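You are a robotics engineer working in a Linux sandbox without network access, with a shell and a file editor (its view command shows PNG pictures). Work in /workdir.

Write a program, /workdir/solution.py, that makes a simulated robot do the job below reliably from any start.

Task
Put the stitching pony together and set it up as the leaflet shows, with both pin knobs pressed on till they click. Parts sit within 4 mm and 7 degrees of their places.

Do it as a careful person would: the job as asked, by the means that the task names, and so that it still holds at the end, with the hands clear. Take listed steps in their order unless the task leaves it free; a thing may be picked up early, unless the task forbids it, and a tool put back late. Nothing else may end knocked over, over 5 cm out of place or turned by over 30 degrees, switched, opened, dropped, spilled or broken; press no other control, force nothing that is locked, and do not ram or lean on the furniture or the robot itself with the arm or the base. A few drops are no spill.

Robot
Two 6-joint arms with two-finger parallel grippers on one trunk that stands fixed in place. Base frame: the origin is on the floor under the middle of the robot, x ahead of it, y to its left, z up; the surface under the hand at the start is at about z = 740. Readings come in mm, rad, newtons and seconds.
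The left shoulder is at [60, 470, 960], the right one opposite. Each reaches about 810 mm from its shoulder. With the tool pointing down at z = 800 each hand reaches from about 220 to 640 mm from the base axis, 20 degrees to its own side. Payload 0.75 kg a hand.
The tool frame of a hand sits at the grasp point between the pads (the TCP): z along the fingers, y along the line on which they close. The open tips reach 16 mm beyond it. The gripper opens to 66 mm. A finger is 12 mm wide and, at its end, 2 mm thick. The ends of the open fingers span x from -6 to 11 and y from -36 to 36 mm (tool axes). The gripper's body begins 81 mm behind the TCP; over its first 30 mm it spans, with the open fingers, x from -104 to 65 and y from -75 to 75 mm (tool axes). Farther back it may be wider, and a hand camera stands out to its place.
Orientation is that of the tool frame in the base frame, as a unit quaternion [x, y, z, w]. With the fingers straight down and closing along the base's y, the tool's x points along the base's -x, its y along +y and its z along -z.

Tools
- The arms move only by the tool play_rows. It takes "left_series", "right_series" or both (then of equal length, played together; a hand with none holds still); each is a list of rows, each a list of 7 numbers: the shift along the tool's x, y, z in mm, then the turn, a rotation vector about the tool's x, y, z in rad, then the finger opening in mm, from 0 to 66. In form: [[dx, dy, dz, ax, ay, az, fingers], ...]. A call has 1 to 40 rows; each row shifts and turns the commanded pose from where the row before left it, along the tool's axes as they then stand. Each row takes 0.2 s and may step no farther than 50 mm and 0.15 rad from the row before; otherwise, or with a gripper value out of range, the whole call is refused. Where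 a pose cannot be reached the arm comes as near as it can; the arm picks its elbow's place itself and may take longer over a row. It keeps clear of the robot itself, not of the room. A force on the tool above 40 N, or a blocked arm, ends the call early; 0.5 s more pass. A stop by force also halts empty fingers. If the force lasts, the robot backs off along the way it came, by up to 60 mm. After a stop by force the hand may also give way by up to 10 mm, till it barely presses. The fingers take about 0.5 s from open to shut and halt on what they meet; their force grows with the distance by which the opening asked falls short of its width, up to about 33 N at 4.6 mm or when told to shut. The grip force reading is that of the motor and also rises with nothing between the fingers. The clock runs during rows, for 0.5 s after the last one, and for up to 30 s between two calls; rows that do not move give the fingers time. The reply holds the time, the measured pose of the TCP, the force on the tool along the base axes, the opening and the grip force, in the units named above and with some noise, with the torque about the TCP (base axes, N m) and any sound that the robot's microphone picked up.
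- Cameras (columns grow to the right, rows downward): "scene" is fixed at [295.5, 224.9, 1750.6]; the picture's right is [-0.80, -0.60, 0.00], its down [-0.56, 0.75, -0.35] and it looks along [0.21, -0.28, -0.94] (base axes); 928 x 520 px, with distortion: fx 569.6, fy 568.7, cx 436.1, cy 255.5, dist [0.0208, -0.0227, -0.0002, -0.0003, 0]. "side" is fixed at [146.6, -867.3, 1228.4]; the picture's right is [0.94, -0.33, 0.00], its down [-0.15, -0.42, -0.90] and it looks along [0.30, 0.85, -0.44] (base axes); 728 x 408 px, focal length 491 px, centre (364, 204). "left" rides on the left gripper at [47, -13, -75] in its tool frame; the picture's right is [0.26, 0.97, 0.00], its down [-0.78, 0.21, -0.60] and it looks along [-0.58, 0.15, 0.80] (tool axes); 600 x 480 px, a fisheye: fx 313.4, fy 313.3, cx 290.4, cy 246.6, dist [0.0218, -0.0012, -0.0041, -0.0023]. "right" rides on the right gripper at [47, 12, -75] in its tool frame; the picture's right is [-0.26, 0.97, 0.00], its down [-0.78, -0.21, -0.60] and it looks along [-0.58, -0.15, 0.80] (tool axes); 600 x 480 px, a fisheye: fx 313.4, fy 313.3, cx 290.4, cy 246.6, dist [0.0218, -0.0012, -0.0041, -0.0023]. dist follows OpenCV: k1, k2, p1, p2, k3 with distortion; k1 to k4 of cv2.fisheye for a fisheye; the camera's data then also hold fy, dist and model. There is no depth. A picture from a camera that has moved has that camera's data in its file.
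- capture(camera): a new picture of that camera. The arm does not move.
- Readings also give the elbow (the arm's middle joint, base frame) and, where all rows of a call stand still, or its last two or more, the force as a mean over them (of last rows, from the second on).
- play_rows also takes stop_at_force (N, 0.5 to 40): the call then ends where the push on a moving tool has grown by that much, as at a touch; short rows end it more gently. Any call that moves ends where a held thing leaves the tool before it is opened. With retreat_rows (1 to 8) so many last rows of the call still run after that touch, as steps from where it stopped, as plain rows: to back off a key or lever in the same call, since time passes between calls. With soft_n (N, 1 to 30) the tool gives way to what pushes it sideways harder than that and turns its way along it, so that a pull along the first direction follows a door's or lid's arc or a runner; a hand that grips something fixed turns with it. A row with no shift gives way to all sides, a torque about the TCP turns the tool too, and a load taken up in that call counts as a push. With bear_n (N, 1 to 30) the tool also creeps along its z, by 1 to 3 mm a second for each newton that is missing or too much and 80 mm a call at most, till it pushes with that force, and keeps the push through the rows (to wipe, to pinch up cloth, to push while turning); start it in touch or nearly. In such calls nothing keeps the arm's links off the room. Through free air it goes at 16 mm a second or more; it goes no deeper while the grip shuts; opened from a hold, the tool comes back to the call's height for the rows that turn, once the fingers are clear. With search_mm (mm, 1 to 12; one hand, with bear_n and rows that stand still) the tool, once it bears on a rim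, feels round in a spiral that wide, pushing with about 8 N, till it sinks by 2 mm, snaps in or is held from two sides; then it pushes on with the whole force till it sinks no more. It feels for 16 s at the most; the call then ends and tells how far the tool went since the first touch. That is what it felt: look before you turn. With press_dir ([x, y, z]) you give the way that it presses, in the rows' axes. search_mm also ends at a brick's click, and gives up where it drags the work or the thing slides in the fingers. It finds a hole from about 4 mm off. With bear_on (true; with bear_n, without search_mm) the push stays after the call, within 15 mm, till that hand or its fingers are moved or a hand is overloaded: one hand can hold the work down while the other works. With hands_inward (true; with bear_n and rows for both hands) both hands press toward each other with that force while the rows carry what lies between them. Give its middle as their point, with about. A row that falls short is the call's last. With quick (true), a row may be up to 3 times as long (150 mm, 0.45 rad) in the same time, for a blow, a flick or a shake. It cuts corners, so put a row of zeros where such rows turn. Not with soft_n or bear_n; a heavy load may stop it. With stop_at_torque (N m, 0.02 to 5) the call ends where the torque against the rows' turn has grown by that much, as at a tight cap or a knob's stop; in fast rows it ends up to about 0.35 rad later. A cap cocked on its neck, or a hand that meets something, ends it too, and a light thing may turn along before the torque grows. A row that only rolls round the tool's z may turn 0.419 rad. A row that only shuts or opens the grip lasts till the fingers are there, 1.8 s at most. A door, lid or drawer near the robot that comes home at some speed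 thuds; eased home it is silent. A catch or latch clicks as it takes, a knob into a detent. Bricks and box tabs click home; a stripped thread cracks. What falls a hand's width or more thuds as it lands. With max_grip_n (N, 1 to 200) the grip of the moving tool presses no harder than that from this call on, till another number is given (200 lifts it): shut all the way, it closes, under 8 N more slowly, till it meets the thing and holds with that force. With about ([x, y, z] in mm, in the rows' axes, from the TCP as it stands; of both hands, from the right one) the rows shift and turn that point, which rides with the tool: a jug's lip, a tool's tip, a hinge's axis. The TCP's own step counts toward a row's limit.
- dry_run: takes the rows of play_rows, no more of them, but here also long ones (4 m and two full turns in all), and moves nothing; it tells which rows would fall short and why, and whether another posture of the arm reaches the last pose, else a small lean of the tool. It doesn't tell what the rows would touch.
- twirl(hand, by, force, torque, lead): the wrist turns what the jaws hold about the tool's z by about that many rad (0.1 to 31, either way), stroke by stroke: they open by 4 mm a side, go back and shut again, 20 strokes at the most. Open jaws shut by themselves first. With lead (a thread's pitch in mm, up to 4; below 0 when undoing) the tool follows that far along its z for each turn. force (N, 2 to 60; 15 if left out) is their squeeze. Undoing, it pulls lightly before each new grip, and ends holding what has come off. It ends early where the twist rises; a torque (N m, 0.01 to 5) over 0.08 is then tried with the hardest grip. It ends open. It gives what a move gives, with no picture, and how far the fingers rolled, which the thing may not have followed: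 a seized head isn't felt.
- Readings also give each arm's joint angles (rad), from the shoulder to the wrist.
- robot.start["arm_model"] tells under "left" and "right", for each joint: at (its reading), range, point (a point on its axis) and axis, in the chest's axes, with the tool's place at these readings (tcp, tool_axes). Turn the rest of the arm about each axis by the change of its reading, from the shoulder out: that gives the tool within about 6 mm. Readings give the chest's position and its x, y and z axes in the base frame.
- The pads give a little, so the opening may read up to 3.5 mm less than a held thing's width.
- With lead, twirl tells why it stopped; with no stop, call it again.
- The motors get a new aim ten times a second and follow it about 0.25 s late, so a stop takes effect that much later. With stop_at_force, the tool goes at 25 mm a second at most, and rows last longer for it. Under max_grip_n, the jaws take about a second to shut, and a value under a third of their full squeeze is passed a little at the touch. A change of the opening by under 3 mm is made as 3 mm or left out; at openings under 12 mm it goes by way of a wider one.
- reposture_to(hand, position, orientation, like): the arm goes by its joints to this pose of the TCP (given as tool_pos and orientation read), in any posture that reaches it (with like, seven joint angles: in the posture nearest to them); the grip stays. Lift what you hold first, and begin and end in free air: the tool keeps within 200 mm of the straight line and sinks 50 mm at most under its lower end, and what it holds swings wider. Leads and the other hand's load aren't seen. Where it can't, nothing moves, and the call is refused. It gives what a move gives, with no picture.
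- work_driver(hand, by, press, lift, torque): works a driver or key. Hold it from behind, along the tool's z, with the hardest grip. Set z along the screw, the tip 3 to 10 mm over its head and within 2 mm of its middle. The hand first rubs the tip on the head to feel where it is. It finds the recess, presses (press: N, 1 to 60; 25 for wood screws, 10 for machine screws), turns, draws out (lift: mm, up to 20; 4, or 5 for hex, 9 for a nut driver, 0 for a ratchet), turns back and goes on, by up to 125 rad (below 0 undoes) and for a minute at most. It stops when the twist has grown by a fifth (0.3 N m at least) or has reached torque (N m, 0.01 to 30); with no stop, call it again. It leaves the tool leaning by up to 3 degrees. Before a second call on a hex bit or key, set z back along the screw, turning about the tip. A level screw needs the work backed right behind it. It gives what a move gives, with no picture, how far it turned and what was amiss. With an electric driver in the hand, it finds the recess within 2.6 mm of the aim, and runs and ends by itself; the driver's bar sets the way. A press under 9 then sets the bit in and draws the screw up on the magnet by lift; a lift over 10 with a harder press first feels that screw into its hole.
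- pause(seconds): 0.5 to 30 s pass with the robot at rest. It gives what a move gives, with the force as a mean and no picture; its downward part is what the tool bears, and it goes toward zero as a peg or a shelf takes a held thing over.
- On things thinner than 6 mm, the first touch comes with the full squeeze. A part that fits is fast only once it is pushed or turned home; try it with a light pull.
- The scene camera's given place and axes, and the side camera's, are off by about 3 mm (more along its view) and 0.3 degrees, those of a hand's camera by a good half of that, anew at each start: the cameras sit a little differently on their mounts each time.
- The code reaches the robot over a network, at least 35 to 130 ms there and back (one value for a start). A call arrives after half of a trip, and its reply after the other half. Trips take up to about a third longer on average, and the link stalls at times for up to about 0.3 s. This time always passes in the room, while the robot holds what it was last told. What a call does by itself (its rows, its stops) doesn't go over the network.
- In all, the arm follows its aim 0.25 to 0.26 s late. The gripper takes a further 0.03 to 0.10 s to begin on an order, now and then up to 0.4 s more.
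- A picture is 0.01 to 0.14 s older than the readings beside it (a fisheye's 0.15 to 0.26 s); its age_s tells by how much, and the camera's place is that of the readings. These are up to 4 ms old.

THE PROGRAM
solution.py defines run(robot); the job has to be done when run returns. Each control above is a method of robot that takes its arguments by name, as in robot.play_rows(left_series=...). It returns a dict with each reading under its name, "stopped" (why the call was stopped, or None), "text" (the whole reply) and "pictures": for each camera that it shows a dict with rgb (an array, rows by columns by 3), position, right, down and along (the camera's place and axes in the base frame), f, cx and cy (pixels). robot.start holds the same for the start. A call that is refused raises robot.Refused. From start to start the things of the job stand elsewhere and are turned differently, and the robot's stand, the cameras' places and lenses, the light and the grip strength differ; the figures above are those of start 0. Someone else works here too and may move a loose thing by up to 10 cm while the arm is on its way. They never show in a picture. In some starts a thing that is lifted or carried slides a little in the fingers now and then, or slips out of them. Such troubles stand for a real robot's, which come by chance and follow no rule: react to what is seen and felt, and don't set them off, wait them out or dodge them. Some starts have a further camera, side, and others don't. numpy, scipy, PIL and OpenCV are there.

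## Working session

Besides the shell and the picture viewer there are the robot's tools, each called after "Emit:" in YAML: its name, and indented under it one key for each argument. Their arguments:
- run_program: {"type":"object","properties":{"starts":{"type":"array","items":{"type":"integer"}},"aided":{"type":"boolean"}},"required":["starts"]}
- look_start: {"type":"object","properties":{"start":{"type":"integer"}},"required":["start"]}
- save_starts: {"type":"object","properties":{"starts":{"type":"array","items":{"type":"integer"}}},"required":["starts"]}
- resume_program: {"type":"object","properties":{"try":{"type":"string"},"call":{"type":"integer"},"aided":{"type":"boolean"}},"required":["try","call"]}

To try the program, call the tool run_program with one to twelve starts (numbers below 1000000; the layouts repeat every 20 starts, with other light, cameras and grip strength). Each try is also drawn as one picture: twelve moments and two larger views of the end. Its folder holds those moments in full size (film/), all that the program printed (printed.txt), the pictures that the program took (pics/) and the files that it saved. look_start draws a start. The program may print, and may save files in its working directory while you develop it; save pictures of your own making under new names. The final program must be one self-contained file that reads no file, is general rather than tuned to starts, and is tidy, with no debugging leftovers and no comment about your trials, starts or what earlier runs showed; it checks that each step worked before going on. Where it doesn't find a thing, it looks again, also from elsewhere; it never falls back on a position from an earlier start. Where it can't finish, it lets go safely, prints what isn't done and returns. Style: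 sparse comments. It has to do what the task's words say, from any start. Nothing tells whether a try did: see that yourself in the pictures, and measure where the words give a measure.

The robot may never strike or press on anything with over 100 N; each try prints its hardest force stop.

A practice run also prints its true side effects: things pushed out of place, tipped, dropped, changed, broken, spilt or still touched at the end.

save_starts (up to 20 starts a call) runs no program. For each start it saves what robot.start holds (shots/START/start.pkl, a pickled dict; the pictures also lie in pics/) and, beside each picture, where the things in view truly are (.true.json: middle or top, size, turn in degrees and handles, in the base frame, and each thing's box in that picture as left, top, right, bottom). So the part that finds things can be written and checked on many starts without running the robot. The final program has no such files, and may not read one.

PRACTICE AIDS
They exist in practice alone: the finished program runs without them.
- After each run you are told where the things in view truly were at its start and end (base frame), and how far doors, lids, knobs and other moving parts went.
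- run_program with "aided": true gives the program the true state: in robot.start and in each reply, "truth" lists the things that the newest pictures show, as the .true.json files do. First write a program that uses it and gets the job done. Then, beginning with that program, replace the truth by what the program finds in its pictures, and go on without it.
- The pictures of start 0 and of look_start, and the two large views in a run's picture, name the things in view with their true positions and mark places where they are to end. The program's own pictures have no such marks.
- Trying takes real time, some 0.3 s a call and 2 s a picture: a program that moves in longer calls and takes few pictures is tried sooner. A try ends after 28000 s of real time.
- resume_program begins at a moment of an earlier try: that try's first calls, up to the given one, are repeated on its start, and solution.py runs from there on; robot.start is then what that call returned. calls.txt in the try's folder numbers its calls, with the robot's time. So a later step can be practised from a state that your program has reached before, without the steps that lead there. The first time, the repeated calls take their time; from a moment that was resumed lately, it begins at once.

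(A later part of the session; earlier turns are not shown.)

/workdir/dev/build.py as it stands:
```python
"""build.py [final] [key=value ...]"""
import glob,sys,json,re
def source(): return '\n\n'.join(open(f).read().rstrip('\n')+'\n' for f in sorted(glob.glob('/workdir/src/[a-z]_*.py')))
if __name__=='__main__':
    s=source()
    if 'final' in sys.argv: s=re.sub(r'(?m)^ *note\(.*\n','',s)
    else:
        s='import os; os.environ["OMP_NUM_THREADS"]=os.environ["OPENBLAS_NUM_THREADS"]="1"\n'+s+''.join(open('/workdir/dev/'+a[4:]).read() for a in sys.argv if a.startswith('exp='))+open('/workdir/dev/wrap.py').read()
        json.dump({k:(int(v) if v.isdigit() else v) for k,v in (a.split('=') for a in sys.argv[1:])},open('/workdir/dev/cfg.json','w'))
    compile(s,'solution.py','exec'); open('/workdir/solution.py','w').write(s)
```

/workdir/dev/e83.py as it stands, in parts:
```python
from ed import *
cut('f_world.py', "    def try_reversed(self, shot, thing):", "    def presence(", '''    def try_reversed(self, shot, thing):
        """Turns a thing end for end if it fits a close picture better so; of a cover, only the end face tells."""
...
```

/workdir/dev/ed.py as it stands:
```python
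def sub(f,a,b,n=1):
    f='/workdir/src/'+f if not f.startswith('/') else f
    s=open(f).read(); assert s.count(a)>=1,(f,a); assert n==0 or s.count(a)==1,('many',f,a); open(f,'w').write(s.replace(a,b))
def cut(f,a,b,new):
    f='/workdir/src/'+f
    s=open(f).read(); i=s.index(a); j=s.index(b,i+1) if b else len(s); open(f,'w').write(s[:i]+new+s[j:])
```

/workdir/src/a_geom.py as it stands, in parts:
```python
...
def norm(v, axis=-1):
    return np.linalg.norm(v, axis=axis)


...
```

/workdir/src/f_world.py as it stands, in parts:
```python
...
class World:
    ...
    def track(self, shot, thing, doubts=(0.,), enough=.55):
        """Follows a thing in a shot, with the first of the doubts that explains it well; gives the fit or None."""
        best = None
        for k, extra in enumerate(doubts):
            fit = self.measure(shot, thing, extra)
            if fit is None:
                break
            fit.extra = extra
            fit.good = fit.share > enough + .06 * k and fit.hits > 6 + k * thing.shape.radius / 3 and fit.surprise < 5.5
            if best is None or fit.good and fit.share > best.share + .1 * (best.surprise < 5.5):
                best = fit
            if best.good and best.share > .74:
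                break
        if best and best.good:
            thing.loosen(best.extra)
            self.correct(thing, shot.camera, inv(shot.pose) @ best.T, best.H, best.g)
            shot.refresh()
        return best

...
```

```bash
cd /workdir; sed -n '/^433/,$p' runs/044_start100/log.txt | grep -v -E "way |travel|settle" | cut -c1-170
```

```text
433/137   reversed? cover (34.22 46.32) FLIPPED
433/137 == advance cpu 3.71 t 650.60
433/137   deliver cover relay [465.1 -267.8 749.0] [-1.0 0.0 0.0]
436/138     look right base (True 0.00 0.96 181 1.01) [-0.0 -0.0 0.0 0.0 -0.0 -0.0]
436/138     look right cover (True 0.60 0.95 115 1.66) [0.3 0.0 -0.1 0.1 -2.1 0.1]
438/139     look right base (True 0.00 0.95 167 0.41) [-0.0 -0.0 0.0 0.0 0.0 -0.0]
438/139     look right cover (True 0.60 0.97 97 0.48) [0.1 0.0 -0.0 0.1 -0.4 0.2]
440/139   feed 2.51 [1.0 0.8 -0.6] [-3.7 -2.3 2.6]
441/139   feed -0.49 [0.2 0.3 1.0] [-5.0 -2.5 4.1]
442/139   feed -3.49 [1.1 0.8 4.0] [-7.5 -3.1 10.8]
442/139   down [-0.6 0.2 -1.3 -0.3 0.2 0.0]
447/140     look right cover (True 0.00 0.89 95 0.22) [0.0 0.1 -0.4 -0.1 0.0 -0.0]
447/140 == advance cpu 4.30 t 669.10
449/142 PLAN cover (right) 5.12 grasp [-15.5 0.0 21.5] [1.0 0.0 -0.1] 50.50 0
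453/143     look right base None [0.0 0.0 0.0 0.0 0.0 0.0]
453/143     look right cover (True 0.00 0.85 144 0.99) [-0.0 -0.1 -0.0 -0.1 0.1 -0.1]
455/144     look right base None [0.0 0.0 0.0 0.0 0.0 0.0]
455/144     look right cover (True 0.00 0.84 156 1.44) [-0.1 0.0 -0.1 0.0 0.2 -0.0]
458/145     look right cover (True 0.00 0.87 159 0.75) [-0.1 0.0 0.0 0.0 0.1 -0.0]
463/146     look right cover (True 0.00 0.88 164 0.36) [0.0 0.0 0.0 0.0 0.0 -0.0]
464/146   gripped 50.00 50.50
465/147     look right cover (True 0.69 0.87 141 1.26) [-0.1 -0.0 -1.0 -0.0 1.6 -0.0]
466/147   draw 0.34
467/147   draw -0.23
469/148     look right cover (True 0.70 0.91 142 0.14) [0.1 0.0 0.0 0.0 -0.2 -0.0]
469/148   lifted 50.00 [0.8 0.0 -0.3 -0.1 -1.3 0.0]
469/148 == advance cpu 5.28 t 695.10
469/148   deliver cover seat [539.3 -54.8 902.1] [-0.0 -0.0 1.0]
472/149     look right base None [0.0 0.0 0.0 0.0 0.0 0.0]
472/149     look right cover (True 0.70 0.88 139 3.63) [1.8 0.0 -0.2 0.1 -3.6 -0.0]
475/150     look right base None [0.0 0.0 0.0 0.0 0.0 0.0]
475/150     look right cover (True 0.71 0.87 141 2.44) [0.3 0.0 -1.0 0.0 1.1 -0.0]
477/151     look left base (True 0.00 0.87 199 0.61) [-0.0 -0.0 -0.0 -0.0 -0.0 0.0]
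477/151     look left jaw (True 0.28 0.69 34 0.58) [0.2 0.0 -0.0 0.0 -0.1 0.2]
477/151     look left cover (True 0.72 0.75 93 1.34) [0.4 -0.2 0.2 -0.2 0.6 0.3]
478/152     look right base None [0.0 0.0 0.0 0.0 0.0 0.0]
478/152     look right jaw (True 0.28 0.93 79 1.07) [0.0 0.1 0.3 0.0 -0.0 -0.0]
478/152     look right cover (True 0.72 0.91 142 0.58) [0.2 0.0 -0.2 0.1 -0.4 -0.1]
481/153     look left base (True 0.00 0.87 196 0.53) [-0.0 -0.0 -0.0 -0.0 -0.0 -0.0]
481/153     look left jaw (True 0.28 0.72 33 0.53) [0.3 0.0 -0.1 0.0 -0.1 0.1]
481/153     look left cover (True 0.72 0.65 93 1.09) [-0.5 0.0 -0.4 0.1 1.1 0.2]
482/154     look right base None [0.0 0.0 0.0 0.0 0.0 0.0]
482/154     look right jaw (True 0.28 0.92 82 0.37) [0.0 0.1 0.1 0.0 -0.0 0.0]
482/154     look right cover (True 0.72 0.70 142 0.85) [0.3 0.0 0.2 0.0 -1.1 -0.0]
482/154   doubt [0.5 0.2 0.2 0.4 0.6 0.6]
484/154   feed 19.45 [0.3 -0.1 2.3] [1.1 -0.5 2.4]
485/154   feed 16.45 [-0.6 -0.2 1.3] [0.3 0.9 2.3]
486/154   feed 13.45 [0.5 0.0 4.0] [-4.1 -1.0 3.7]
487/154   TEXT stopped in row 4 (right hand): it sank and bears again, or is held from two sides; the commanded pose is now the measured one (the right tool went since th
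489/154   FELT cover -0.49 [2.5 -0.2 -0.0]
490/154   feed -3.49 [0.2 0.4 3.0] [2.7 -1.0 3.3]
491/154   feed -6.00 [-0.1 0.7 5.4] [-6.1 -3.1 7.2]
492/154     push 3 [-0.8 0.7 5.0] [-3.2 -1.1 6.8]
493/154     push 6 [-0.5 1.1 5.0] [1.3 -0.7 8.5]
494/154     push 9 [-0.6 1.1 4.9] [-2.6 -1.5 10.4]
496/155     look left base (True 0.00 0.89 210 0.70) [-0.0 -0.0 0.0 -0.0 0.0 0.0]
496/155     look left jaw (False 0.28 0.45 25 1.12) [0.0 0.0 0.0 0.0 0.0 0.0]
496/155     look left cover (True 14.22 0.87 47 3.81) [12.1 0.2 11.6 -0.1 -80.5 1.0]
497/156     look right base None [0.0 0.0 0.0 0.0 0.0 0.0]
497/156     look right jaw (True 0.28 0.79 67 2.35) [-0.0 0.8 -0.2 0.8 0.1 0.3]
497/156     look right cover (True 0.75 0.64 61 1.59) [-1.3 -0.2 -0.4 0.0 0.2 -0.4]
497/156   gauge 0.17 1.86 80.83
502/157     look left base (True 0.00 0.87 233 0.48) [-0.0 -0.0 -0.0 -0.0 -0.0 -0.0]
502/157     look left jaw (True 0.28 0.62 38 1.42) [0.4 -0.1 -0.2 -0.1 -0.0 -0.0]
502/157     look left cover (True 16.71 0.87 47 2.50) [6.4 4.0 0.4 -0.4 -9.4 -2.8]
503/158     look right base None [0.0 0.0 0.0 0.0 0.0 0.0]
503/158     look right jaw (True 0.28 0.72 71 1.44) [-0.0 -0.2 0.0 -0.1 0.0 -0.0]
503/158     look right cover (True 0.24 0.59 91 3.45) [-3.5 -2.2 0.5 0.1 0.7 2.1]
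503/158   SEATED cover True [1.5 1.8 89.6] [13.0 -0.4 12.8 -1.0 -88.8 -2.4]
503/158 == advance cpu 7.25 t 747.00
509/158 PRINT Not done: cover, draw bar, washer, wedge, reel pin, reel pin, blue reel, gold reel, knob, knob, needle case, beeswax
509/158 == end cpu 7.35 t 762.50
```

```bash
cd /workdir; cat > /tmp/jumps.py <<'EOF'
import glob,re,numpy as np
for f in sorted(glob.glob('/workdir/runs/0[34]*/log.txt')):
    if f<'/workdir/runs/031': continue
    for l in open(f):
        m=re.match(r'(\d+/\d+) +look (\w+) (.+?) \(True (\S+) (\S+) (\d+) (\S+)\) \[(.*)\]',l)
        if m:
            d=np.array(m[8].split(),float); k=m[3]
            turn=np.linalg.norm(d[3:5]) if k in ('knob','reel pin','needle case','blue reel','gold reel') else np.linalg.norm(d[3:])
            if turn>11 or float(m[4])>3.5 and float(m[7])>3.3 and k not in ('jaw',): print(f.split('/')[3],l.strip()[:150])
EOF
python3 /tmp/jumps.py | head -150
```

```text
031_start1000 649/218     look right cover (True 0 0.94 98 2.98) [-0.1 -2.8 -4.6 -22.7 0.0 0.1]
031_start48 55/23     look right needle case (True 1 0.76 26 2.72) [-13.4 13.4 1.7 13.2 13.2 0.1]
031_start49 1233/369     look right knob (True 2 0.76 21 0.65) [1.0 -1.7 -3.0 -9.7 -6.2 0.2]
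032_start30 97/38     look left jaw (True 0 0.91 240 4.95) [0.0 -43.3 -7.0 -11.5 0.1 -0.2]
032_start30 1001/305     look left reel pin (True 1 0.73 32 2.38) [10.2 -6.0 4.1 -7.8 -13.3 0.0]
032_start37 456/149     look right cover (True 1 0.93 111 1.41) [-4.6 -0.1 -0.9 -0.4 11.1 0.0]
032_start37 458/150     look right cover (True 2 0.99 88 0.96) [8.5 -0.0 -0.3 0.0 -21.9 0.4]
032_start37 1414/428     look right needle case (True 1 0.75 30 2.83) [0.2 18.0 1.7 17.2 -0.5 -0.5]
032_start37 1416/429     look right needle case (True 1 0.70 45 2.43) [12.0 11.9 2.9 11.3 -11.7 0.4]
032_start38 1046/361     look left jaw (True 2 0.77 137 4.38) [81.5 -0.9 27.5 -0.3 -42.5 0.0]
032_start38 1050/363     look right jaw (True 2 0.76 207 2.79) [58.5 -0.3 13.9 -0.2 -30.0 0.4]
034_start44 85/33     look left spacer (True 2 0.96 114 3.83) [6.3 -0.3 -30.2 -0.4 -11.3 1.1]
034_start46 165/61     look left jaw (True 2 0.84 103 1.34) [34.2 -0.3 -0.1 -0.1 -11.6 0.2]
034_start47 655/199     look left washer (True 2 0.81 123 3.15) [-24.7 0.2 -9.5 0.4 61.6 -0.3]
034_start51 1237/381     look left cover (True 2 0.80 56 2.48) [-0.9 1.7 5.2 10.9 -0.0 3.1]
034_start51 1239/382     look left cover (True 2 0.90 50 2.52) [1.2 -2.5 -4.3 -11.1 0.1 -3.0]
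036_start69 93/39     look left jaw (True 0.00 0.88 201 3.26) [-0.1 32.6 -9.5 12.8 0.1 0.0]
036_start76 968/294     look right draw bar (True 16.68 0.84 117 4.91) [0.4 -7.0 -10.7 -0.3 1.2 -1.4]
036_start76 1095/324     look right draw bar (True 4.77 0.81 128 4.31) [-15.8 2.5 -3.1 -1.3 0.9 0.7]
036_start76 1160/336     look right draw bar (True 4.77 0.80 121 3.71) [44.8 0.3 0.2 0.5 -0.3 0.7]
036_start81 43/19     look left jaw (True 0.00 0.87 178 1.64) [-0.0 20.4 -0.1 11.4 -0.0 -0.9]
036_start81 668/198     look right draw bar (True 4.77 0.84 85 4.17) [0.4 -0.1 1.8 -0.4 -4.8 -1.0]
036_start81 674/200     look right draw bar (True 4.77 0.71 83 4.14) [0.2 -0.5 -1.7 0.3 4.4 -1.0]
036_start89 1207/359     look right gold reel (True 4.83 0.85 123 3.68) [2.0 1.8 -2.6 -0.2 -0.4 0.1]
036_start89 1385/414     look left needle case (True 7.94 0.83 38 1.49) [9.7 0.1 2.4 0.0 -12.6 0.2]
036_start90 59/23     look left base (True 4.24 0.89 395 3.94) [3.1 14.9 -0.0 -0.0 -0.0 1.1]
036_start90 72/28     look left jaw (True 0.00 0.90 215 4.50) [-0.2 -46.2 -2.6 -15.4 0.1 -0.1]
036_start90 755/219     look left draw bar (True 4.77 0.80 78 4.18) [1.1 -0.1 1.8 0.4 -4.9 0.1]
036_start90 761/221     look left draw bar (True 4.77 0.77 66 4.29) [0.4 0.4 -1.7 -0.4 4.7 0.7]
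036_start96 53/22     look left spacer (True 6.40 0.90 114 4.73) [0.3 -14.4 -2.8 -1.1 -0.5 0.0]
036_start96 728/212     look right draw bar (True 4.77 0.74 79 3.43) [1.8 0.5 1.8 0.7 -3.1 1.1]
036_start96 734/214     look right draw bar (True 4.77 0.68 86 4.09) [0.3 -0.9 -1.7 0.0 3.9 -1.5]
042_start106 750/218     look right draw bar (True 4.77 0.78 100 4.69) [0.6 1.1 1.9 0.3 -5.1 1.4]
042_start106 756/220     look right draw bar (True 4.77 0.83 102 4.85) [1.4 -0.4 -2.0 0.0 5.5 -0.0]
042_start109 88/35     look left jaw (True 0.00 0.92 234 4.30) [-0.1 50.7 -4.8 23.7 0.1 -0.2]
042_start109 815/241     look right draw bar (True 4.77 0.83 98 4.09) [0.1 1.1 1.7 0.1 -4.5 0.4]
042_start109 821/243     look right draw bar (True 4.77 0.74 93 4.13) [1.1 -0.8 -1.4 -0.0 4.7 -0.4]
042_start113 711/203     look right draw bar (True 4.77 0.69 54 3.47) [1.6 0.6 1.3 -2.1 -3.3 1.3]
042_start116 827/239     look right draw bar (True 4.77 0.83 95 3.56) [1.7 -0.1 1.6 0.1 -4.2 -0.1]
042_start116 833/241     look right draw bar (True 4.77 0.81 84 3.87) [0.7 -0.5 -1.5 -0.3 4.2 -0.8]
042_start117 151/54     look right cover (True 15.13 0.97 76 1.43) [-2.5 -0.1 -3.1 -0.1 25.0 -0.6]
042_start117 880/256     look right draw bar (True 4.77 0.83 99 4.32) [1.3 0.1 1.8 0.2 -4.8 1.7]
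042_start117 886/258     look right draw bar (True 4.77 0.79 95 4.64) [0.5 -1.3 -1.7 0.0 4.5 -1.9]
042_start97 771/228     look right draw bar (True 4.77 0.82 101 4.06) [-0.2 0.6 1.6 0.1 -4.7 1.1]
042_start97 777/230     look right draw bar (True 4.77 0.87 107 4.55) [1.3 -0.2 -1.9 0.1 5.1 0.4]
043_start100 467/145     look left cover (True 14.05 0.72 57 1.06) [6.0 -0.4 -1.6 -1.0 -19.1 -0.6]
043_start100 478/147     look left cover (True 5.68 0.77 44 3.05) [-5.7 0.1 2.9 0.7 21.3 0.1]
043_start101 806/234     look right draw bar (True 4.77 0.79 81 4.06) [1.4 0.4 1.9 0.5 -4.4 0.8]
043_start101 812/236     look right draw bar (True 4.77 0.76 72 4.25) [0.1 -0.5 -1.6 -0.1 4.7 -0.7]
043_start101 950/282     look right gold reel (True 6.77 0.92 134 5.06) [-0.7 -0.3 -14.3 0.0 1.1 -0.9]
043_start101 1161/336     look right gold reel (True 4.83 0.84 143 3.36) [1.4 0.8 0.3 -1.0 1.2 -0.3]
043_start101 1173/340     look right gold reel (True 4.83 0.81 147 3.33) [-0.8 -0.5 -0.7 1.8 -1.4 0.4]
043_start102 752/214     look right draw bar (True 4.77 0.79 102 3.31) [2.3 1.1 1.1 0.0 -3.7 -0.3]
043_start102 758/216     look right draw bar (True 4.77 0.78 97 4.44) [0.8 -0.8 -1.3 0.5 5.1 0.7]
043_start103 741/204     look right draw bar (True 4.77 0.76 97 3.78) [0.6 1.3 1.6 0.2 -3.6 0.6]
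043_start103 747/206     look right draw bar (True 4.77 0.80 98 4.67) [1.4 -0.5 -0.9 4.3 3.2 -2.1]
043_start104 76/28     look left spacer (True 4.24 0.83 109 3.47) [-1.7 0.4 0.0 -0.0 0.0 14.7]
043_start104 804/230     look right draw bar (True 4.77 0.78 95 4.17) [-0.1 -0.2 1.8 -0.1 -4.7 1.6]
043_start104 810/232     look right draw bar (True 4.77 0.85 87 4.40) [0.9 -0.8 -1.7 -0.2 4.8 -0.6]
043_start105 1055/316     look right blue reel (True 4.83 0.82 79 3.60) [-1.2 -0.2 -0.5 2.6 -0.6 -0.1]
043_start108 57/24     look right needle case (True 7.78 0.83 28 2.08) [12.7 3.7 1.7 3.9 -12.8 -0.2]
043_start108 735/207     look right draw bar (True 4.77 0.78 90 4.22) [-0.5 -0.1 1.8 0.9 -4.7 1.4]
043_start108 741/209     look right draw bar (True 4.77 0.81 86 4.17) [1.3 -0.7 -1.5 -0.3 4.8 -0.6]
044_start100 496/155     look left cover (True 14.22 0.87 47 3.81) [12.1 0.2 11.6 -0.1 -80.5 1.0]
```

```bash
cd /workdir/dev; cat > e84.py <<'EOF'
from ed import *
sub('f_world.py', "            fit.good = fit.share > enough + .06 * k and fit.hits > 6 + k * thing.shape.radius / 3 and fit.surprise < 5.5\n",
"            fit.good = fit.share > enough + .06 * k and fit.hits > 6 + k * thing.shape.radius / 3\n            fit.good &= fit.surprise < (5.5 if k < 2 else 3.5)\n")
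EOF
PYTHONPATH=. python3 e84.py; python3 build.py calls=2300; rm -rf /tmp/src_bak10; cp -r ../src /tmp/src_bak10; df -h /workdir | tail -1
```

```text
/dev/vda        252G   24G   58G  30% /
```

Emit:
run_program:
  starts: [120,111,112,114,115,118,119,121]

```text
start 120: the program ran to its end; ended at 1655 s after 1301 calls; force stops 0; side effects: none; picture: runs/045_start120/film.png
truly, at the start (base frame, mm): stitching pony base middle [535.0, -45.0, 761.0], turned -90.0 degrees; spacer block middle [531.0, 134.0, 777.0], turned -90.0 degrees; pony jaw middle [659.0, 63.0, 754.0], turned 113.0 degrees; leather jaw cover middle [644.0, -184.0, 751.0], turned -26.0 degrees; pony jaw middle [428.0, 203.0, 768.0], turned 91.0 degrees; leather jaw cover middle [663.0, -300.0, 751.0], turned -127.0 degrees; draw bar middle [362.0, -249.0, 747.0], turned -92.0 degrees; leather washer middle [600.0, -258.0, 757.0], turned -99.0 degrees; wedge middle [435.0, 63.0, 750.0], turned 66.0 degrees; reel pin middle [358.0, 89.0, 785.0], turned -97.0 degrees; thread reel middle [345.0, -429.0, 764.0], turned 180.0 degrees; reel pin middle [353.0, 44.0, 785.0], turned -97.0 degrees; thread reel middle [553.0, -346.0, 764.0], turned 63.0 degrees; needle case middle [411.0, -133.0, 771.0], turned 128.0 degrees; beeswax block middle [437.0, -196.0, 752.0], turned 84.0 degrees; pin knob middle [300.0, -152.0, 749.0], turned -7.0 degrees
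truly, at the end (base frame, mm): stitching pony base middle [537.0, -44.0, 761.0], turned -90.0 degrees; spacer block middle [536.0, -44.0, 811.0], turned -90.0 degrees; pony jaw middle [537.0, -62.0, 838.0], turned -90.0 degrees; leather jaw cover middle [537.0, -34.0, 913.0], turned 90.0 degrees; pony jaw middle [537.0, -26.0, 838.0], turned 90.0 degrees; leather jaw cover middle [536.0, -54.0, 913.0], turned -90.0 degrees; draw bar middle [537.0, -45.0, 817.0], turned -91.0 degrees; leather washer middle [537.0, -6.0, 817.0], turned -90.0 degrees; wedge middle [537.0, 9.0, 822.0], turned -88.0 degrees; reel pin middle [508.0, 84.0, 787.0], turned -101.0 degrees; thread reel middle [508.0, 84.0, 788.0], turned 148.0 degrees; thread reel middle [565.0, 84.0, 788.0], turned 178.0 degrees; needle case middle [564.0, -170.0, 780.0], turned -71.0 degrees; beeswax block middle [511.0, -170.0, 769.0], turned 90.0 degrees; pin knob middle [564.0, 84.0, 825.0], turned 79.0 degrees; pin knob middle [508.0, 84.0, 825.0], turned -162.0 degrees

start 111: the program ran to its end; ended at 1332 s after 904 calls; force stops 0; side effects: none; picture: runs/045_start111/film.png
truly, at the start (base frame, mm): stitching pony base middle [476.0, 23.0, 761.0], turned -85.0 degrees; spacer block middle [328.0, 271.0, 781.0], turned -88.0 degrees; pony jaw middle [581.0, 419.0, 753.0], turned -50.0 degrees; leather jaw cover middle [599.0, -56.0, 751.0], turned -100.0 degrees; pony jaw middle [360.0, 314.0, 749.0], turned 6.0 degrees; leather jaw cover middle [435.0, -197.0, 751.0], turned -35.0 degrees; draw bar middle [345.0, -210.0, 747.0], turned -105.0 degrees; leather washer middle [420.0, -263.0, 757.0], turned -93.0 degrees; wedge middle [279.0, 251.0, 768.0], turned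 97.0 degrees; reel pin middle [335.0, 157.0, 785.0], turned -99.0 degrees; thread reel middle [702.0, -263.0, 764.0], turned 121.0 degrees; reel pin middle [327.0, 112.0, 785.0], turned -99.0 degrees; thread reel middle [575.0, -202.0, 764.0], turned -148.0 degrees; needle case middle [306.0, -64.0, 771.0], turned 89.0 degrees; beeswax block middle [601.0, 91.0, 752.0], turned -23.0 degrees; pin knob middle [475.0, -255.0, 749.0], turned -100.0 degrees
truly, at the end (base frame, mm): stitching pony base middle [473.0, 62.0, 761.0], turned -85.0 degrees; spacer block middle [473.0, 62.0, 811.0], turned -85.0 degrees; pony jaw middle [472.0, 80.0, 838.0], turned 95.0 degrees; leather jaw cover middle [473.0, 71.0, 913.0], turned -85.0 degrees; pony jaw middle [475.0, 44.0, 838.0], turned -85.0 degrees; leather jaw cover middle [474.0, 52.0, 913.0], turned 95.0 degrees; draw bar middle [482.0, -57.0, 778.0], turned -86.0 degrees; leather washer middle [477.0, 100.0, 799.0], turned -85.0 degrees; wedge middle [279.0, 251.0, 768.0], turned 97.0 degrees; reel pin middle [335.0, 157.0, 785.0], turned -99.0 degrees; thread reel middle [702.0, -263.0, 764.0], turned 121.0 degrees; reel pin middle [327.0, 112.0, 785.0], turned -99.0 degrees; thread reel middle [575.0, -202.0, 764.0], turned -148.0 degrees; needle case middle [306.0, -64.0, 771.0], turned 89.0 degrees; beeswax block middle [370.0, -40.0, 752.0], turned -76.0 degrees; pin knob middle [475.0, -255.0, 749.0], turned -100.0 degrees

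start 112: the program ran to its end; ended at 1654 s after 1278 calls; force stops 0; side effects: none; picture: runs/045_start112/film.png
truly, at the start (base frame, mm): stitching pony base middle [469.0, -9.0, 761.0], turned -85.0 degrees; spacer block middle [260.0, 315.0, 755.0], turned 10.0 degrees; pony jaw middle [604.0, 254.0, 824.0], turned -27.0 degrees; leather jaw cover middle [674.0, -283.0, 751.0], turned 151.0 degrees; pony jaw middle [619.0, 113.0, 824.0], turned -2.0 degrees; leather jaw cover middle [575.0, 6.0, 751.0], turned -174.0 degrees; draw bar middle [289.0, -156.0, 747.0], turned -83.0 degrees; leather washer middle [381.0, -263.0, 757.0], turned -134.0 degrees; wedge middle [286.0, 38.0, 768.0], turned -70.0 degrees; reel pin middle [356.0, 155.0, 785.0], turned -93.0 degrees; thread reel middle [527.0, -403.0, 764.0], turned 27.0 degrees; reel pin middle [354.0, 109.0, 785.0], turned -93.0 degrees; thread reel middle [604.0, -112.0, 764.0], turned 177.0 degrees; needle case middle [429.0, -211.0, 771.0], turned 122.0 degrees; beeswax block middle [531.0, -211.0, 752.0], turned -7.0 degrees; pin knob middle [262.0, -36.0, 749.0], turned -109.0 degrees
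truly, at the end (base frame, mm): stitching pony base middle [471.0, -8.0, 761.0], turned -85.0 degrees; spacer block middle [471.0, -9.0, 811.0], turned 95.0 degrees; pony jaw middle [472.0, -26.0, 838.0], turned -85.0 degrees; leather jaw cover middle [472.0, -18.0, 913.0], turned -85.0 degrees; pony jaw middle [469.0, 10.0, 838.0], turned 95.0 degrees; leather jaw cover middle [470.0, 1.0, 913.0], turned 95.0 degrees; draw bar middle [471.0, -10.0, 817.0], turned -86.0 degrees; leather washer middle [469.0, 30.0, 817.0], turned -85.0 degrees; wedge middle [467.0, 45.0, 822.0], turned -84.0 degrees; reel pin middle [487.0, 121.0, 787.0], turned -50.0 degrees; thread reel middle [432.0, 116.0, 788.0], turned 164.0 degrees; reel pin middle [431.0, 116.0, 787.0], turned -178.0 degrees; thread reel middle [487.0, 121.0, 788.0], turned -5.0 degrees; needle case middle [510.0, -131.0, 780.0], turned -50.0 degrees; beeswax block middle [456.0, -136.0, 769.0], turned 96.0 degrees; pin knob middle [431.0, 116.0, 825.0], turned -31.0 degrees

start 114: the program ran to its end; ended at 1907 s after 1477 calls; force stops 0; side effects: none; picture: runs/045_start114/film.png
truly, at the start (base frame, mm): stitching pony base middle [534.0, 66.0, 761.0], turned -91.0 degrees; spacer block middle [390.0, 369.0, 762.0], turned -96.0 degrees; pony jaw middle [447.0, 392.0, 774.0], turned 15.0 degrees; leather jaw cover middle [414.0, -138.0, 751.0], turned 32.0 degrees; pony jaw middle [343.0, 282.0, 754.0], turned 105.0 degrees; leather jaw cover middle [299.0, -151.0, 751.0], turned -154.0 degrees; draw bar middle [353.0, -151.0, 747.0], turned -92.0 degrees; leather washer middle [681.0, -142.0, 757.0], turned 106.0 degrees; wedge middle [500.0, -211.0, 768.0],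 turned 77.0 degrees; reel pin middle [388.0, 184.0, 785.0], turned -76.0 degrees; thread reel middle [622.0, -298.0, 764.0], turned -172.0 degrees; reel pin middle [399.0, 139.0, 785.0], turned -76.0 degrees; thread reel middle [559.0, -153.0, 764.0], turned -54.0 degrees; needle case middle [317.0, 70.0, 771.0], turned -4.0 degrees; beeswax block middle [424.0, -66.0, 752.0], turned -59.0 degrees; pin knob middle [632.0, 79.0, 749.0], turned -128.0 degrees
truly, at the end (base frame, mm): stitching pony base middle [536.0, 66.0, 761.0], turned -91.0 degrees; spacer block middle [536.0, 66.0, 811.0], turned 89.0 degrees; pony jaw middle [537.0, 84.0, 838.0], turned 89.0 degrees; leather jaw cover middle [537.0, 76.0, 913.0], turned 89.0 degrees; pony jaw middle [536.0, 48.0, 838.0], turned -91.0 degrees; leather jaw cover middle [536.0, 56.0, 913.0], turned -91.0 degrees; draw bar middle [536.0, 65.0, 817.0], turned -92.0 degrees; leather washer middle [537.0, 104.0, 817.0], turned 89.0 degrees; wedge middle [538.0, 119.0, 822.0], turned -91.0 degrees; reel pin middle [566.0, 193.0, 787.0], turned 78.0 degrees; thread reel middle [510.0, 195.0, 788.0], turned 59.0 degrees; reel pin middle [510.0, 195.0, 787.0], turned -55.0 degrees; thread reel middle [566.0, 194.0, 788.0], turned -133.0 degrees; needle case middle [561.0, -60.0, 780.0], turned 31.0 degrees; beeswax block middle [509.0, -59.0, 769.0], turned -91.0 degrees; pin knob middle [510.0, 195.0, 825.0], turned 163.0 degrees
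truly, parts that move: green mailer left front ear turns from 90 (shut) to 0 (open) degrees: -0 at the start, -0 to -0 on the way, -0 at the end

start 115: the program ran to its end; ended at 1885 s after 1398 calls; force stops 0; side effects: none; picture: runs/045_start115/film.png
truly, at the start (base frame, mm): stitching pony base middle [554.0, -9.0, 761.0], turned 88.0 degrees; spacer block middle [451.0, 86.0, 781.0], turned 168.0 degrees; pony jaw middle [427.0, 231.0, 767.0], turned 180.0 degrees; leather jaw cover middle [519.0, -229.0, 751.0], turned 66.0 degrees; pony jaw middle [468.0, 286.0, 754.0], turned -170.0 degrees; leather jaw cover middle [453.0, -40.0, 751.0], turned 175.0 degrees; draw bar middle [352.0, -312.0, 747.0], turned 70.0 degrees; leather washer middle [311.0, -89.0, 757.0], turned 9.0 degrees; wedge middle [436.0, -314.0, 768.0], turned -94.0 degrees; reel pin middle [368.0, 115.0, 785.0], turned -84.0 degrees; thread reel middle [377.0, -154.0, 764.0], turned -19.0 degrees; reel pin middle [373.0, 69.0, 785.0], turned -84.0 degrees; thread reel middle [751.0, -304.0, 764.0], turned 157.0 degrees; needle case middle [302.0, 182.0, 771.0], turned -159.0 degrees; beeswax block middle [509.0, -306.0, 752.0], turned -46.0 degrees; pin knob middle [647.0, -156.0, 749.0], turned -9.0 degrees
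truly, at the end (base frame, mm): stitching pony base middle [557.0, -10.0, 761.0], turned 87.0 degrees; spacer block middle [557.0, -10.0, 811.0], turned 87.0 degrees; pony jaw middle [558.0, 8.0, 838.0], turned 87.0 degrees; leather jaw cover middle [557.0, 0.0, 913.0], turned 87.0 degrees; pony jaw middle [556.0, -27.0, 838.0], turned -93.0 degrees; leather jaw cover middle [557.0, -20.0, 913.0], turned -93.0 degrees; draw bar middle [557.0, -8.0, 817.0], turned 88.0 degrees; leather washer middle [556.0, -48.0, 817.0], turned 87.0 degrees; wedge middle [554.0, -63.0, 822.0], turned -94.0 degrees; thread reel middle [579.0, -139.0, 788.0], turned 42.0 degrees; thread reel middle [523.0, -137.0, 788.0], turned -166.0 degrees; needle case middle [536.0, 118.0, 780.0], turned 20.0 degrees; beeswax block middle [590.0, 114.0, 769.0], turned -93.0 degrees; pin knob middle [579.0, -139.0, 825.0], turned -22.0 degrees; pin knob middle [523.0, -136.0, 825.0], turned -139.0 degrees; green mailer left front ear middle [351.0, -589.0, 741.0], turned to -0.0 degrees (shut 90.0, open 0.0)
truly, parts that move: green mailer left front ear turns from 90 (shut) to 0 (open) degrees: -0 at the start, -0 to -0 on the way, -0 at the end; green mailer left wall top turns from 90 (shut) to 0 (open) degrees: 0 at the start, 0 to 0 on the way, 0 at the end

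start 118: the program ran to its end; ended at 1757 s after 1347 calls; force stops 0; side effects: none; picture: runs/045_start118/film.png
truly, at the start (base frame, mm): stitching pony base middle [485.0, 5.0, 761.0], turned -90.0 degrees; spacer block middle [302.0, 229.0, 781.0], turned 65.0 degrees; pony jaw middle [581.0, 142.0, 762.0], turned 38.0 degrees; leather jaw cover middle [481.0, -187.0, 751.0], turned -90.0 degrees; pony jaw middle [482.0, 268.0, 766.0], turned 118.0 degrees; leather jaw cover middle [672.0, -286.0, 751.0], turned 130.0 degrees; draw bar middle [315.0, -159.0, 747.0], turned -83.0 degrees; leather washer middle [397.0, -92.0, 757.0], turned -1.0 degrees; wedge middle [382.0, -166.0, 768.0], turned 175.0 degrees; reel pin middle [323.0, 145.0, 785.0], turned -89.0 degrees; thread reel middle [524.0, -253.0, 764.0], turned 116.0 degrees; reel pin middle [324.0, 99.0, 785.0], turned -89.0 degrees; thread reel middle [392.0, 6.0, 764.0], turned 98.0 degrees; needle case middle [603.0, -148.0, 771.0], turned 68.0 degrees; beeswax block middle [592.0, -22.0, 752.0], turned 0.0 degrees; pin knob middle [607.0, -68.0, 749.0], turned 66.0 degrees
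truly, at the end (base frame, mm): stitching pony base middle [486.0, 6.0, 761.0], turned -90.0 degrees; spacer block middle [486.0, 6.0, 811.0], turned 90.0 degrees; pony jaw middle [486.0, -12.0, 838.0], turned -90.0 degrees; leather jaw cover middle [486.0, -4.0, 913.0], turned 90.0 degrees; pony jaw middle [486.0, 24.0, 838.0], turned 90.0 degrees; leather jaw cover middle [486.0, 15.0, 913.0], turned -90.0 degrees; draw bar middle [486.0, 4.0, 817.0], turned -91.0 degrees; leather washer middle [486.0, 44.0, 817.0], turned -90.0 degrees; wedge middle [487.0, 59.0, 822.0], turned 90.0 degrees; thread reel middle [458.0, 134.0, 788.0], turned -171.0 degrees; reel pin middle [458.0, 134.0, 787.0], turned -122.0 degrees; thread reel middle [514.0, 135.0, 788.0], turned -11.0 degrees; needle case middle [513.0, -120.0, 780.0], turned 84.0 degrees; beeswax block middle [459.0, -121.0, 769.0], turned 90.0 degrees; pin knob middle [514.0, 134.0, 825.0], turned -102.0 degrees; pin knob middle [458.0, 134.0, 825.0], turned -164.0 degrees
truly, parts that move: green mailer left front ear turns from 90 (shut) to 0 (open) degrees: -0 at the start, -0 to -0 on the way, -0 at the end

start 119: the program ran to its end; ended at 1650 s after 1219 calls; force stops 0; side effects: none; picture: runs/045_start119/film.png
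truly, at the start (base frame, mm): stitching pony base middle [488.0, 68.0, 761.0], turned -90.0 degrees; spacer block middle [460.0, 452.0, 755.0], turned 60.0 degrees; pony jaw middle [464.0, 323.0, 831.0], turned -95.0 degrees; leather jaw cover middle [389.0, -131.0, 751.0], turned -91.0 degrees; pony jaw middle [642.0, 249.0, 802.0], turned -170.0 degrees; leather jaw cover middle [505.0, -172.0, 751.0], turned -56.0 degrees; draw bar middle [305.0, -74.0, 747.0], turned 86.0 degrees; leather washer middle [285.0, 264.0, 757.0], turned 65.0 degrees; wedge middle [278.0, 338.0, 768.0], turned 106.0 degrees; reel pin middle [322.0, 203.0, 785.0], turned -88.0 degrees; thread reel middle [567.0, -331.0, 764.0], turned -11.0 degrees; reel pin middle [323.0, 157.0, 785.0], turned -88.0 degrees; thread reel middle [689.0, -170.0, 764.0], turned -66.0 degrees; needle case middle [617.0, 160.0, 771.0], turned 17.0 degrees; beeswax block middle [599.0, -124.0, 752.0], turned 133.0 degrees; pin knob middle [379.0, -47.0, 749.0], turned 37.0 degrees
truly, at the end (base frame, mm): stitching pony base middle [489.0, 69.0, 761.0], turned -89.0 degrees; spacer block middle [489.0, 69.0, 811.0], turned -89.0 degrees; pony jaw middle [489.0, 51.0, 838.0], turned -89.0 degrees; leather jaw cover middle [489.0, 59.0, 913.0], turned -89.0 degrees; pony jaw middle [489.0, 87.0, 838.0], turned 91.0 degrees; leather jaw cover middle [489.0, 78.0, 913.0], turned -89.0 degrees; draw bar middle [489.0, 67.0, 817.0], turned -90.0 degrees; leather washer middle [489.0, 107.0, 817.0], turned 91.0 degrees; wedge middle [490.0, 122.0, 822.0], turned 91.0 degrees; thread reel middle [460.0, 196.0, 788.0], turned 124.0 degrees; thread reel middle [515.0, 197.0, 788.0], turned 51.0 degrees;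 needle case middle [518.0, -57.0, 780.0], turned 22.0 degrees; beeswax block middle [465.0, -57.0, 769.0], turned 92.0 degrees; pin knob middle [515.0, 197.0, 825.0], turned 31.0 degrees; pin knob middle [460.0, 196.0, 825.0], turned 149.0 degrees; green mailer left front ear middle [301.0, -489.0, 741.0], turned to -0.0 degrees (shut 90.0, open 0.0)
truly, parts that move: green mailer left front ear turns from 90 (shut) to 0 (open) degrees: -0 at the start, -0 to -0 on the way, -0 at the end

start 121: the program ran to its end; ended at 1811 s after 1355 calls; force stops 0; side effects: none; picture: runs/045_start121/film.png
truly, at the start (base frame, mm): stitching pony base middle [485.0, 5.0, 761.0], turned -90.0 degrees; spacer block middle [273.0, 44.0, 781.0], turned -3.0 degrees; pony jaw middle [257.0, 176.0, 754.0], turned 90.0 degrees; leather jaw cover middle [615.0, -276.0, 751.0], turned 101.0 degrees; pony jaw middle [663.0, 229.0, 749.0], turned -118.0 degrees; leather jaw cover middle [586.0, -133.0, 751.0], turned -119.0 degrees; draw bar middle [301.0, -147.0, 747.0], turned -75.0 degrees; leather washer middle [583.0, 32.0, 757.0], turned -40.0 degrees; wedge middle [392.0, 155.0, 768.0], turned 68.0 degrees; reel pin middle [330.0, 162.0, 785.0], turned -90.0 degrees; thread reel middle [576.0, -351.0, 764.0], turned -3.0 degrees; reel pin middle [330.0, 116.0, 785.0], turned -90.0 degrees; thread reel middle [536.0, -242.0, 764.0], turned 95.0 degrees; needle case middle [282.0, 298.0, 771.0], turned -78.0 degrees; beeswax block middle [392.0, 111.0, 752.0], turned 177.0 degrees; pin knob middle [517.0, -294.0, 749.0], turned 77.0 degrees
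truly, at the end (base frame, mm): stitching pony base middle [486.0, 6.0, 761.0], turned -90.0 degrees; spacer block middle [486.0, 6.0, 811.0], turned 90.0 degrees; pony jaw middle [485.0, -12.0, 838.0], turned -90.0 degrees; leather jaw cover middle [486.0, -4.0, 913.0], turned 90.0 degrees; pony jaw middle [486.0, 24.0, 838.0], turned 90.0 degrees; leather jaw cover middle [486.0, 16.0, 913.0], turned -90.0 degrees; draw bar middle [486.0, 4.0, 817.0], turned -91.0 degrees; leather washer middle [487.0, 44.0, 817.0], turned -90.0 degrees; wedge middle [487.0, 59.0, 822.0], turned 90.0 degrees; reel pin middle [513.0, 134.0, 787.0], turned -131.0 degrees; thread reel middle [458.0, 134.0, 788.0], turned -17.0 degrees; reel pin middle [457.0, 134.0, 787.0], turned -112.0 degrees; thread reel middle [513.0, 134.0, 788.0], turned -6.0 degrees; needle case middle [513.0, -120.0, 780.0], turned 35.0 degrees; beeswax block middle [460.0, -120.0, 769.0], turned 90.0 degrees; pin knob middle [513.0, 134.0, 825.0], turned -147.0 degrees
truly, parts that move: green mailer left front ear turns from 90 (shut) to 0 (open) degrees: -0 at the start, -0 to -0 on the way, -0 at the end
```

```bash
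cd /workdir; ls runs | tail -20; grep -n -E "TROUBLE|SEATED|MEND|MISSING|FOUND|PLAN|STAGE|SHOVE|deliver|PRINT|FLIPPED" runs/045_start111/log.txt | cut -c1-220
```

```text
042_start117
042_start76
042_start97
043_start100
043_start101
043_start102
043_start103
043_start104
043_start105
043_start107
043_start108
044_start100
045_start111
045_start112
045_start114
045_start115
045_start118
045_start119
045_start120
045_start121
36:36/16 STAGE beeswax (left right) 13.93 [367.1 -40.5 740.0]
57:53/22   deliver beeswax relay [367.1 -40.5 740.0] [0.0 0.0 1.0]
72:68/27 PLAN spacer (left) 4.05 grasp [-13.0 0.0 58.8] [0.3 -0.0 -1.0] 43.80 0
93:86/33   deliver spacer seat [474.8 21.4 769.8] [0.0 0.0 1.0]
133:116/43   SEATED spacer True [0.3 0.6 0.3] [-0.1 0.6 0.3 -0.0 0.3 0.0]
135:118/45 PLAN jaw (left) 5.55 grasp [-10.6 0.0 111.4] [0.7 0.0 -0.7] 43.80 0
157:136/51   deliver jaw seat [473.0 45.3 753.7] [0.0 0.0 1.0]
204:175/61   SEATED jaw True [0.3 0.5 0.7] [0.7 0.3 0.2 -0.1 -0.2 -0.6]
206:177/63 PLAN jaw (left left) 13.42 grasp [-12.3 0.0 103.6] [1.0 0.0 -0.1] 43.80 0
229:196/69   deliver jaw seat [480.1 253.6 746.4] [-0.0 -0.0 1.0]
272:229/79   SEATED jaw True [0.8 1.4 0.3] [-254.8 481.0 740.7 -0.0 -0.1 -0.0]
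274:231/81 PLAN jaw (left) 5.72 grasp [-1.1 0.0 109.1] [-0.5 0.0 -0.9] 43.80 0
296:250/87   deliver jaw seat [476.5 -2.6 753.8] [-0.0 -0.0 1.0]
337:286/97   SEATED jaw True [0.7 0.3 1.0] [1.4 -0.3 0.6 -0.1 -0.8 -0.6]
339:288/99 PLAN cover (right) 5.08 grasp [4.6 0.0 25.9] [-0.5 0.0 -0.9] 50.50 0
367:311/105   deliver cover seat [475.6 11.1 902.8] [0.0 -0.0 1.0]
416:343/115   SEATED cover True [-0.4 0.2 1.5] [-1.5 -0.1 0.3 0.0 0.3 0.2]
418:345/117 PLAN cover (right) 7.04 grasp [4.9 -0.0 28.3] [-0.6 0.0 -0.8] 50.50 0
444:365/123   deliver cover seat [474.3 30.9 902.2] [0.0 -0.0 1.0]
497:401/133   SEATED cover True [-0.2 1.1 0.3] [-0.5 0.2 0.0 0.4 0.2 0.6]
499:403/135 PLAN draw bar (right) 6.40 grasp [66.6 0.0 16.4] [-0.7 0.0 -0.7] 33.60 0
524:424/141   deliver draw bar seat [474.8 20.6 810.2] [0.0 0.0 1.0]
562:452/151   SEATED draw bar False [111.9 1.4 0.7] [111.9 1.4 0.5 0.7 0.1 0.3]
586:466/158 MEND draw bar 111.87 1.44 0.75
589:468/158   SHOVE draw bar right 111.87 0.79
645:521/160   SHOVED draw bar [0.0 1.4 0.7]
647:523/162 PLAN washer (right left) 12.07 grasp [3.0 -0.0 6.6] [0.0 0.0 1.0] 39.60 0
669:541/168   deliver washer relay [318.3 -140.4 740.0] [0.0 0.0 1.0]
684:556/173 PLAN washer (left) 6.70 grasp [-3.8 0.0 29.0] [0.4 -0.0 -0.9] 39.60 0
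709:577/179   deliver washer seat [473.2 59.6 800.9] [-0.0 0.0 1.0]
726:584/183   SHOVE draw bar right 0.00 0.11
845:693/193   SHOVED draw bar [-33.9 1.4 1.6]
849:694/194   SEATED washer False [5.2 4.7 1.7] [-38.2 6.1 1.5 0.6 -3.1 -0.0]
861:702/198 MISSING cover (0.07 nan)
870:706/200 MISSING cover (0.00 nan)
879:710/202 MISSING washer (0.16 0.24)
933:758/223 FOUND cover False 0.01 [448.7 92.9 831.5] [-0.9 -0.2 -0.3]
977:800/242 FOUND cover False 0.00 [416.9 94.3 769.8] [-0.7 0.6 -0.3]
1022:844/263 FOUND cover False 0.00 [425.6 85.8 799.6] [-0.8 0.6 -0.3]
1067:888/284 FOUND cover False 0.00 [417.3 95.6 772.3] [-0.9 0.4 -0.3]
1069:890/286 TROUBLE no way to place the cover
1071:892/288 TROUBLE no way to place the cover
1073:894/290 TROUBLE no way to place the cover
1075:896/292 TROUBLE no way to place the cover
1077:898/294 TROUBLE no way to place the cover
1079:900/296 TROUBLE no way to place the cover
1081:902/298 TROUBLE no way to place the cover
1083:904/300 TROUBLE no way to place the cover
1084:904/300 PRINT Giving up: no way to place the cover
1085:904/300 PRINT Not done: cover, draw bar, washer, wedge, reel pin, reel pin, blue reel, gold reel, knob, knob, needle case, beeswax
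```

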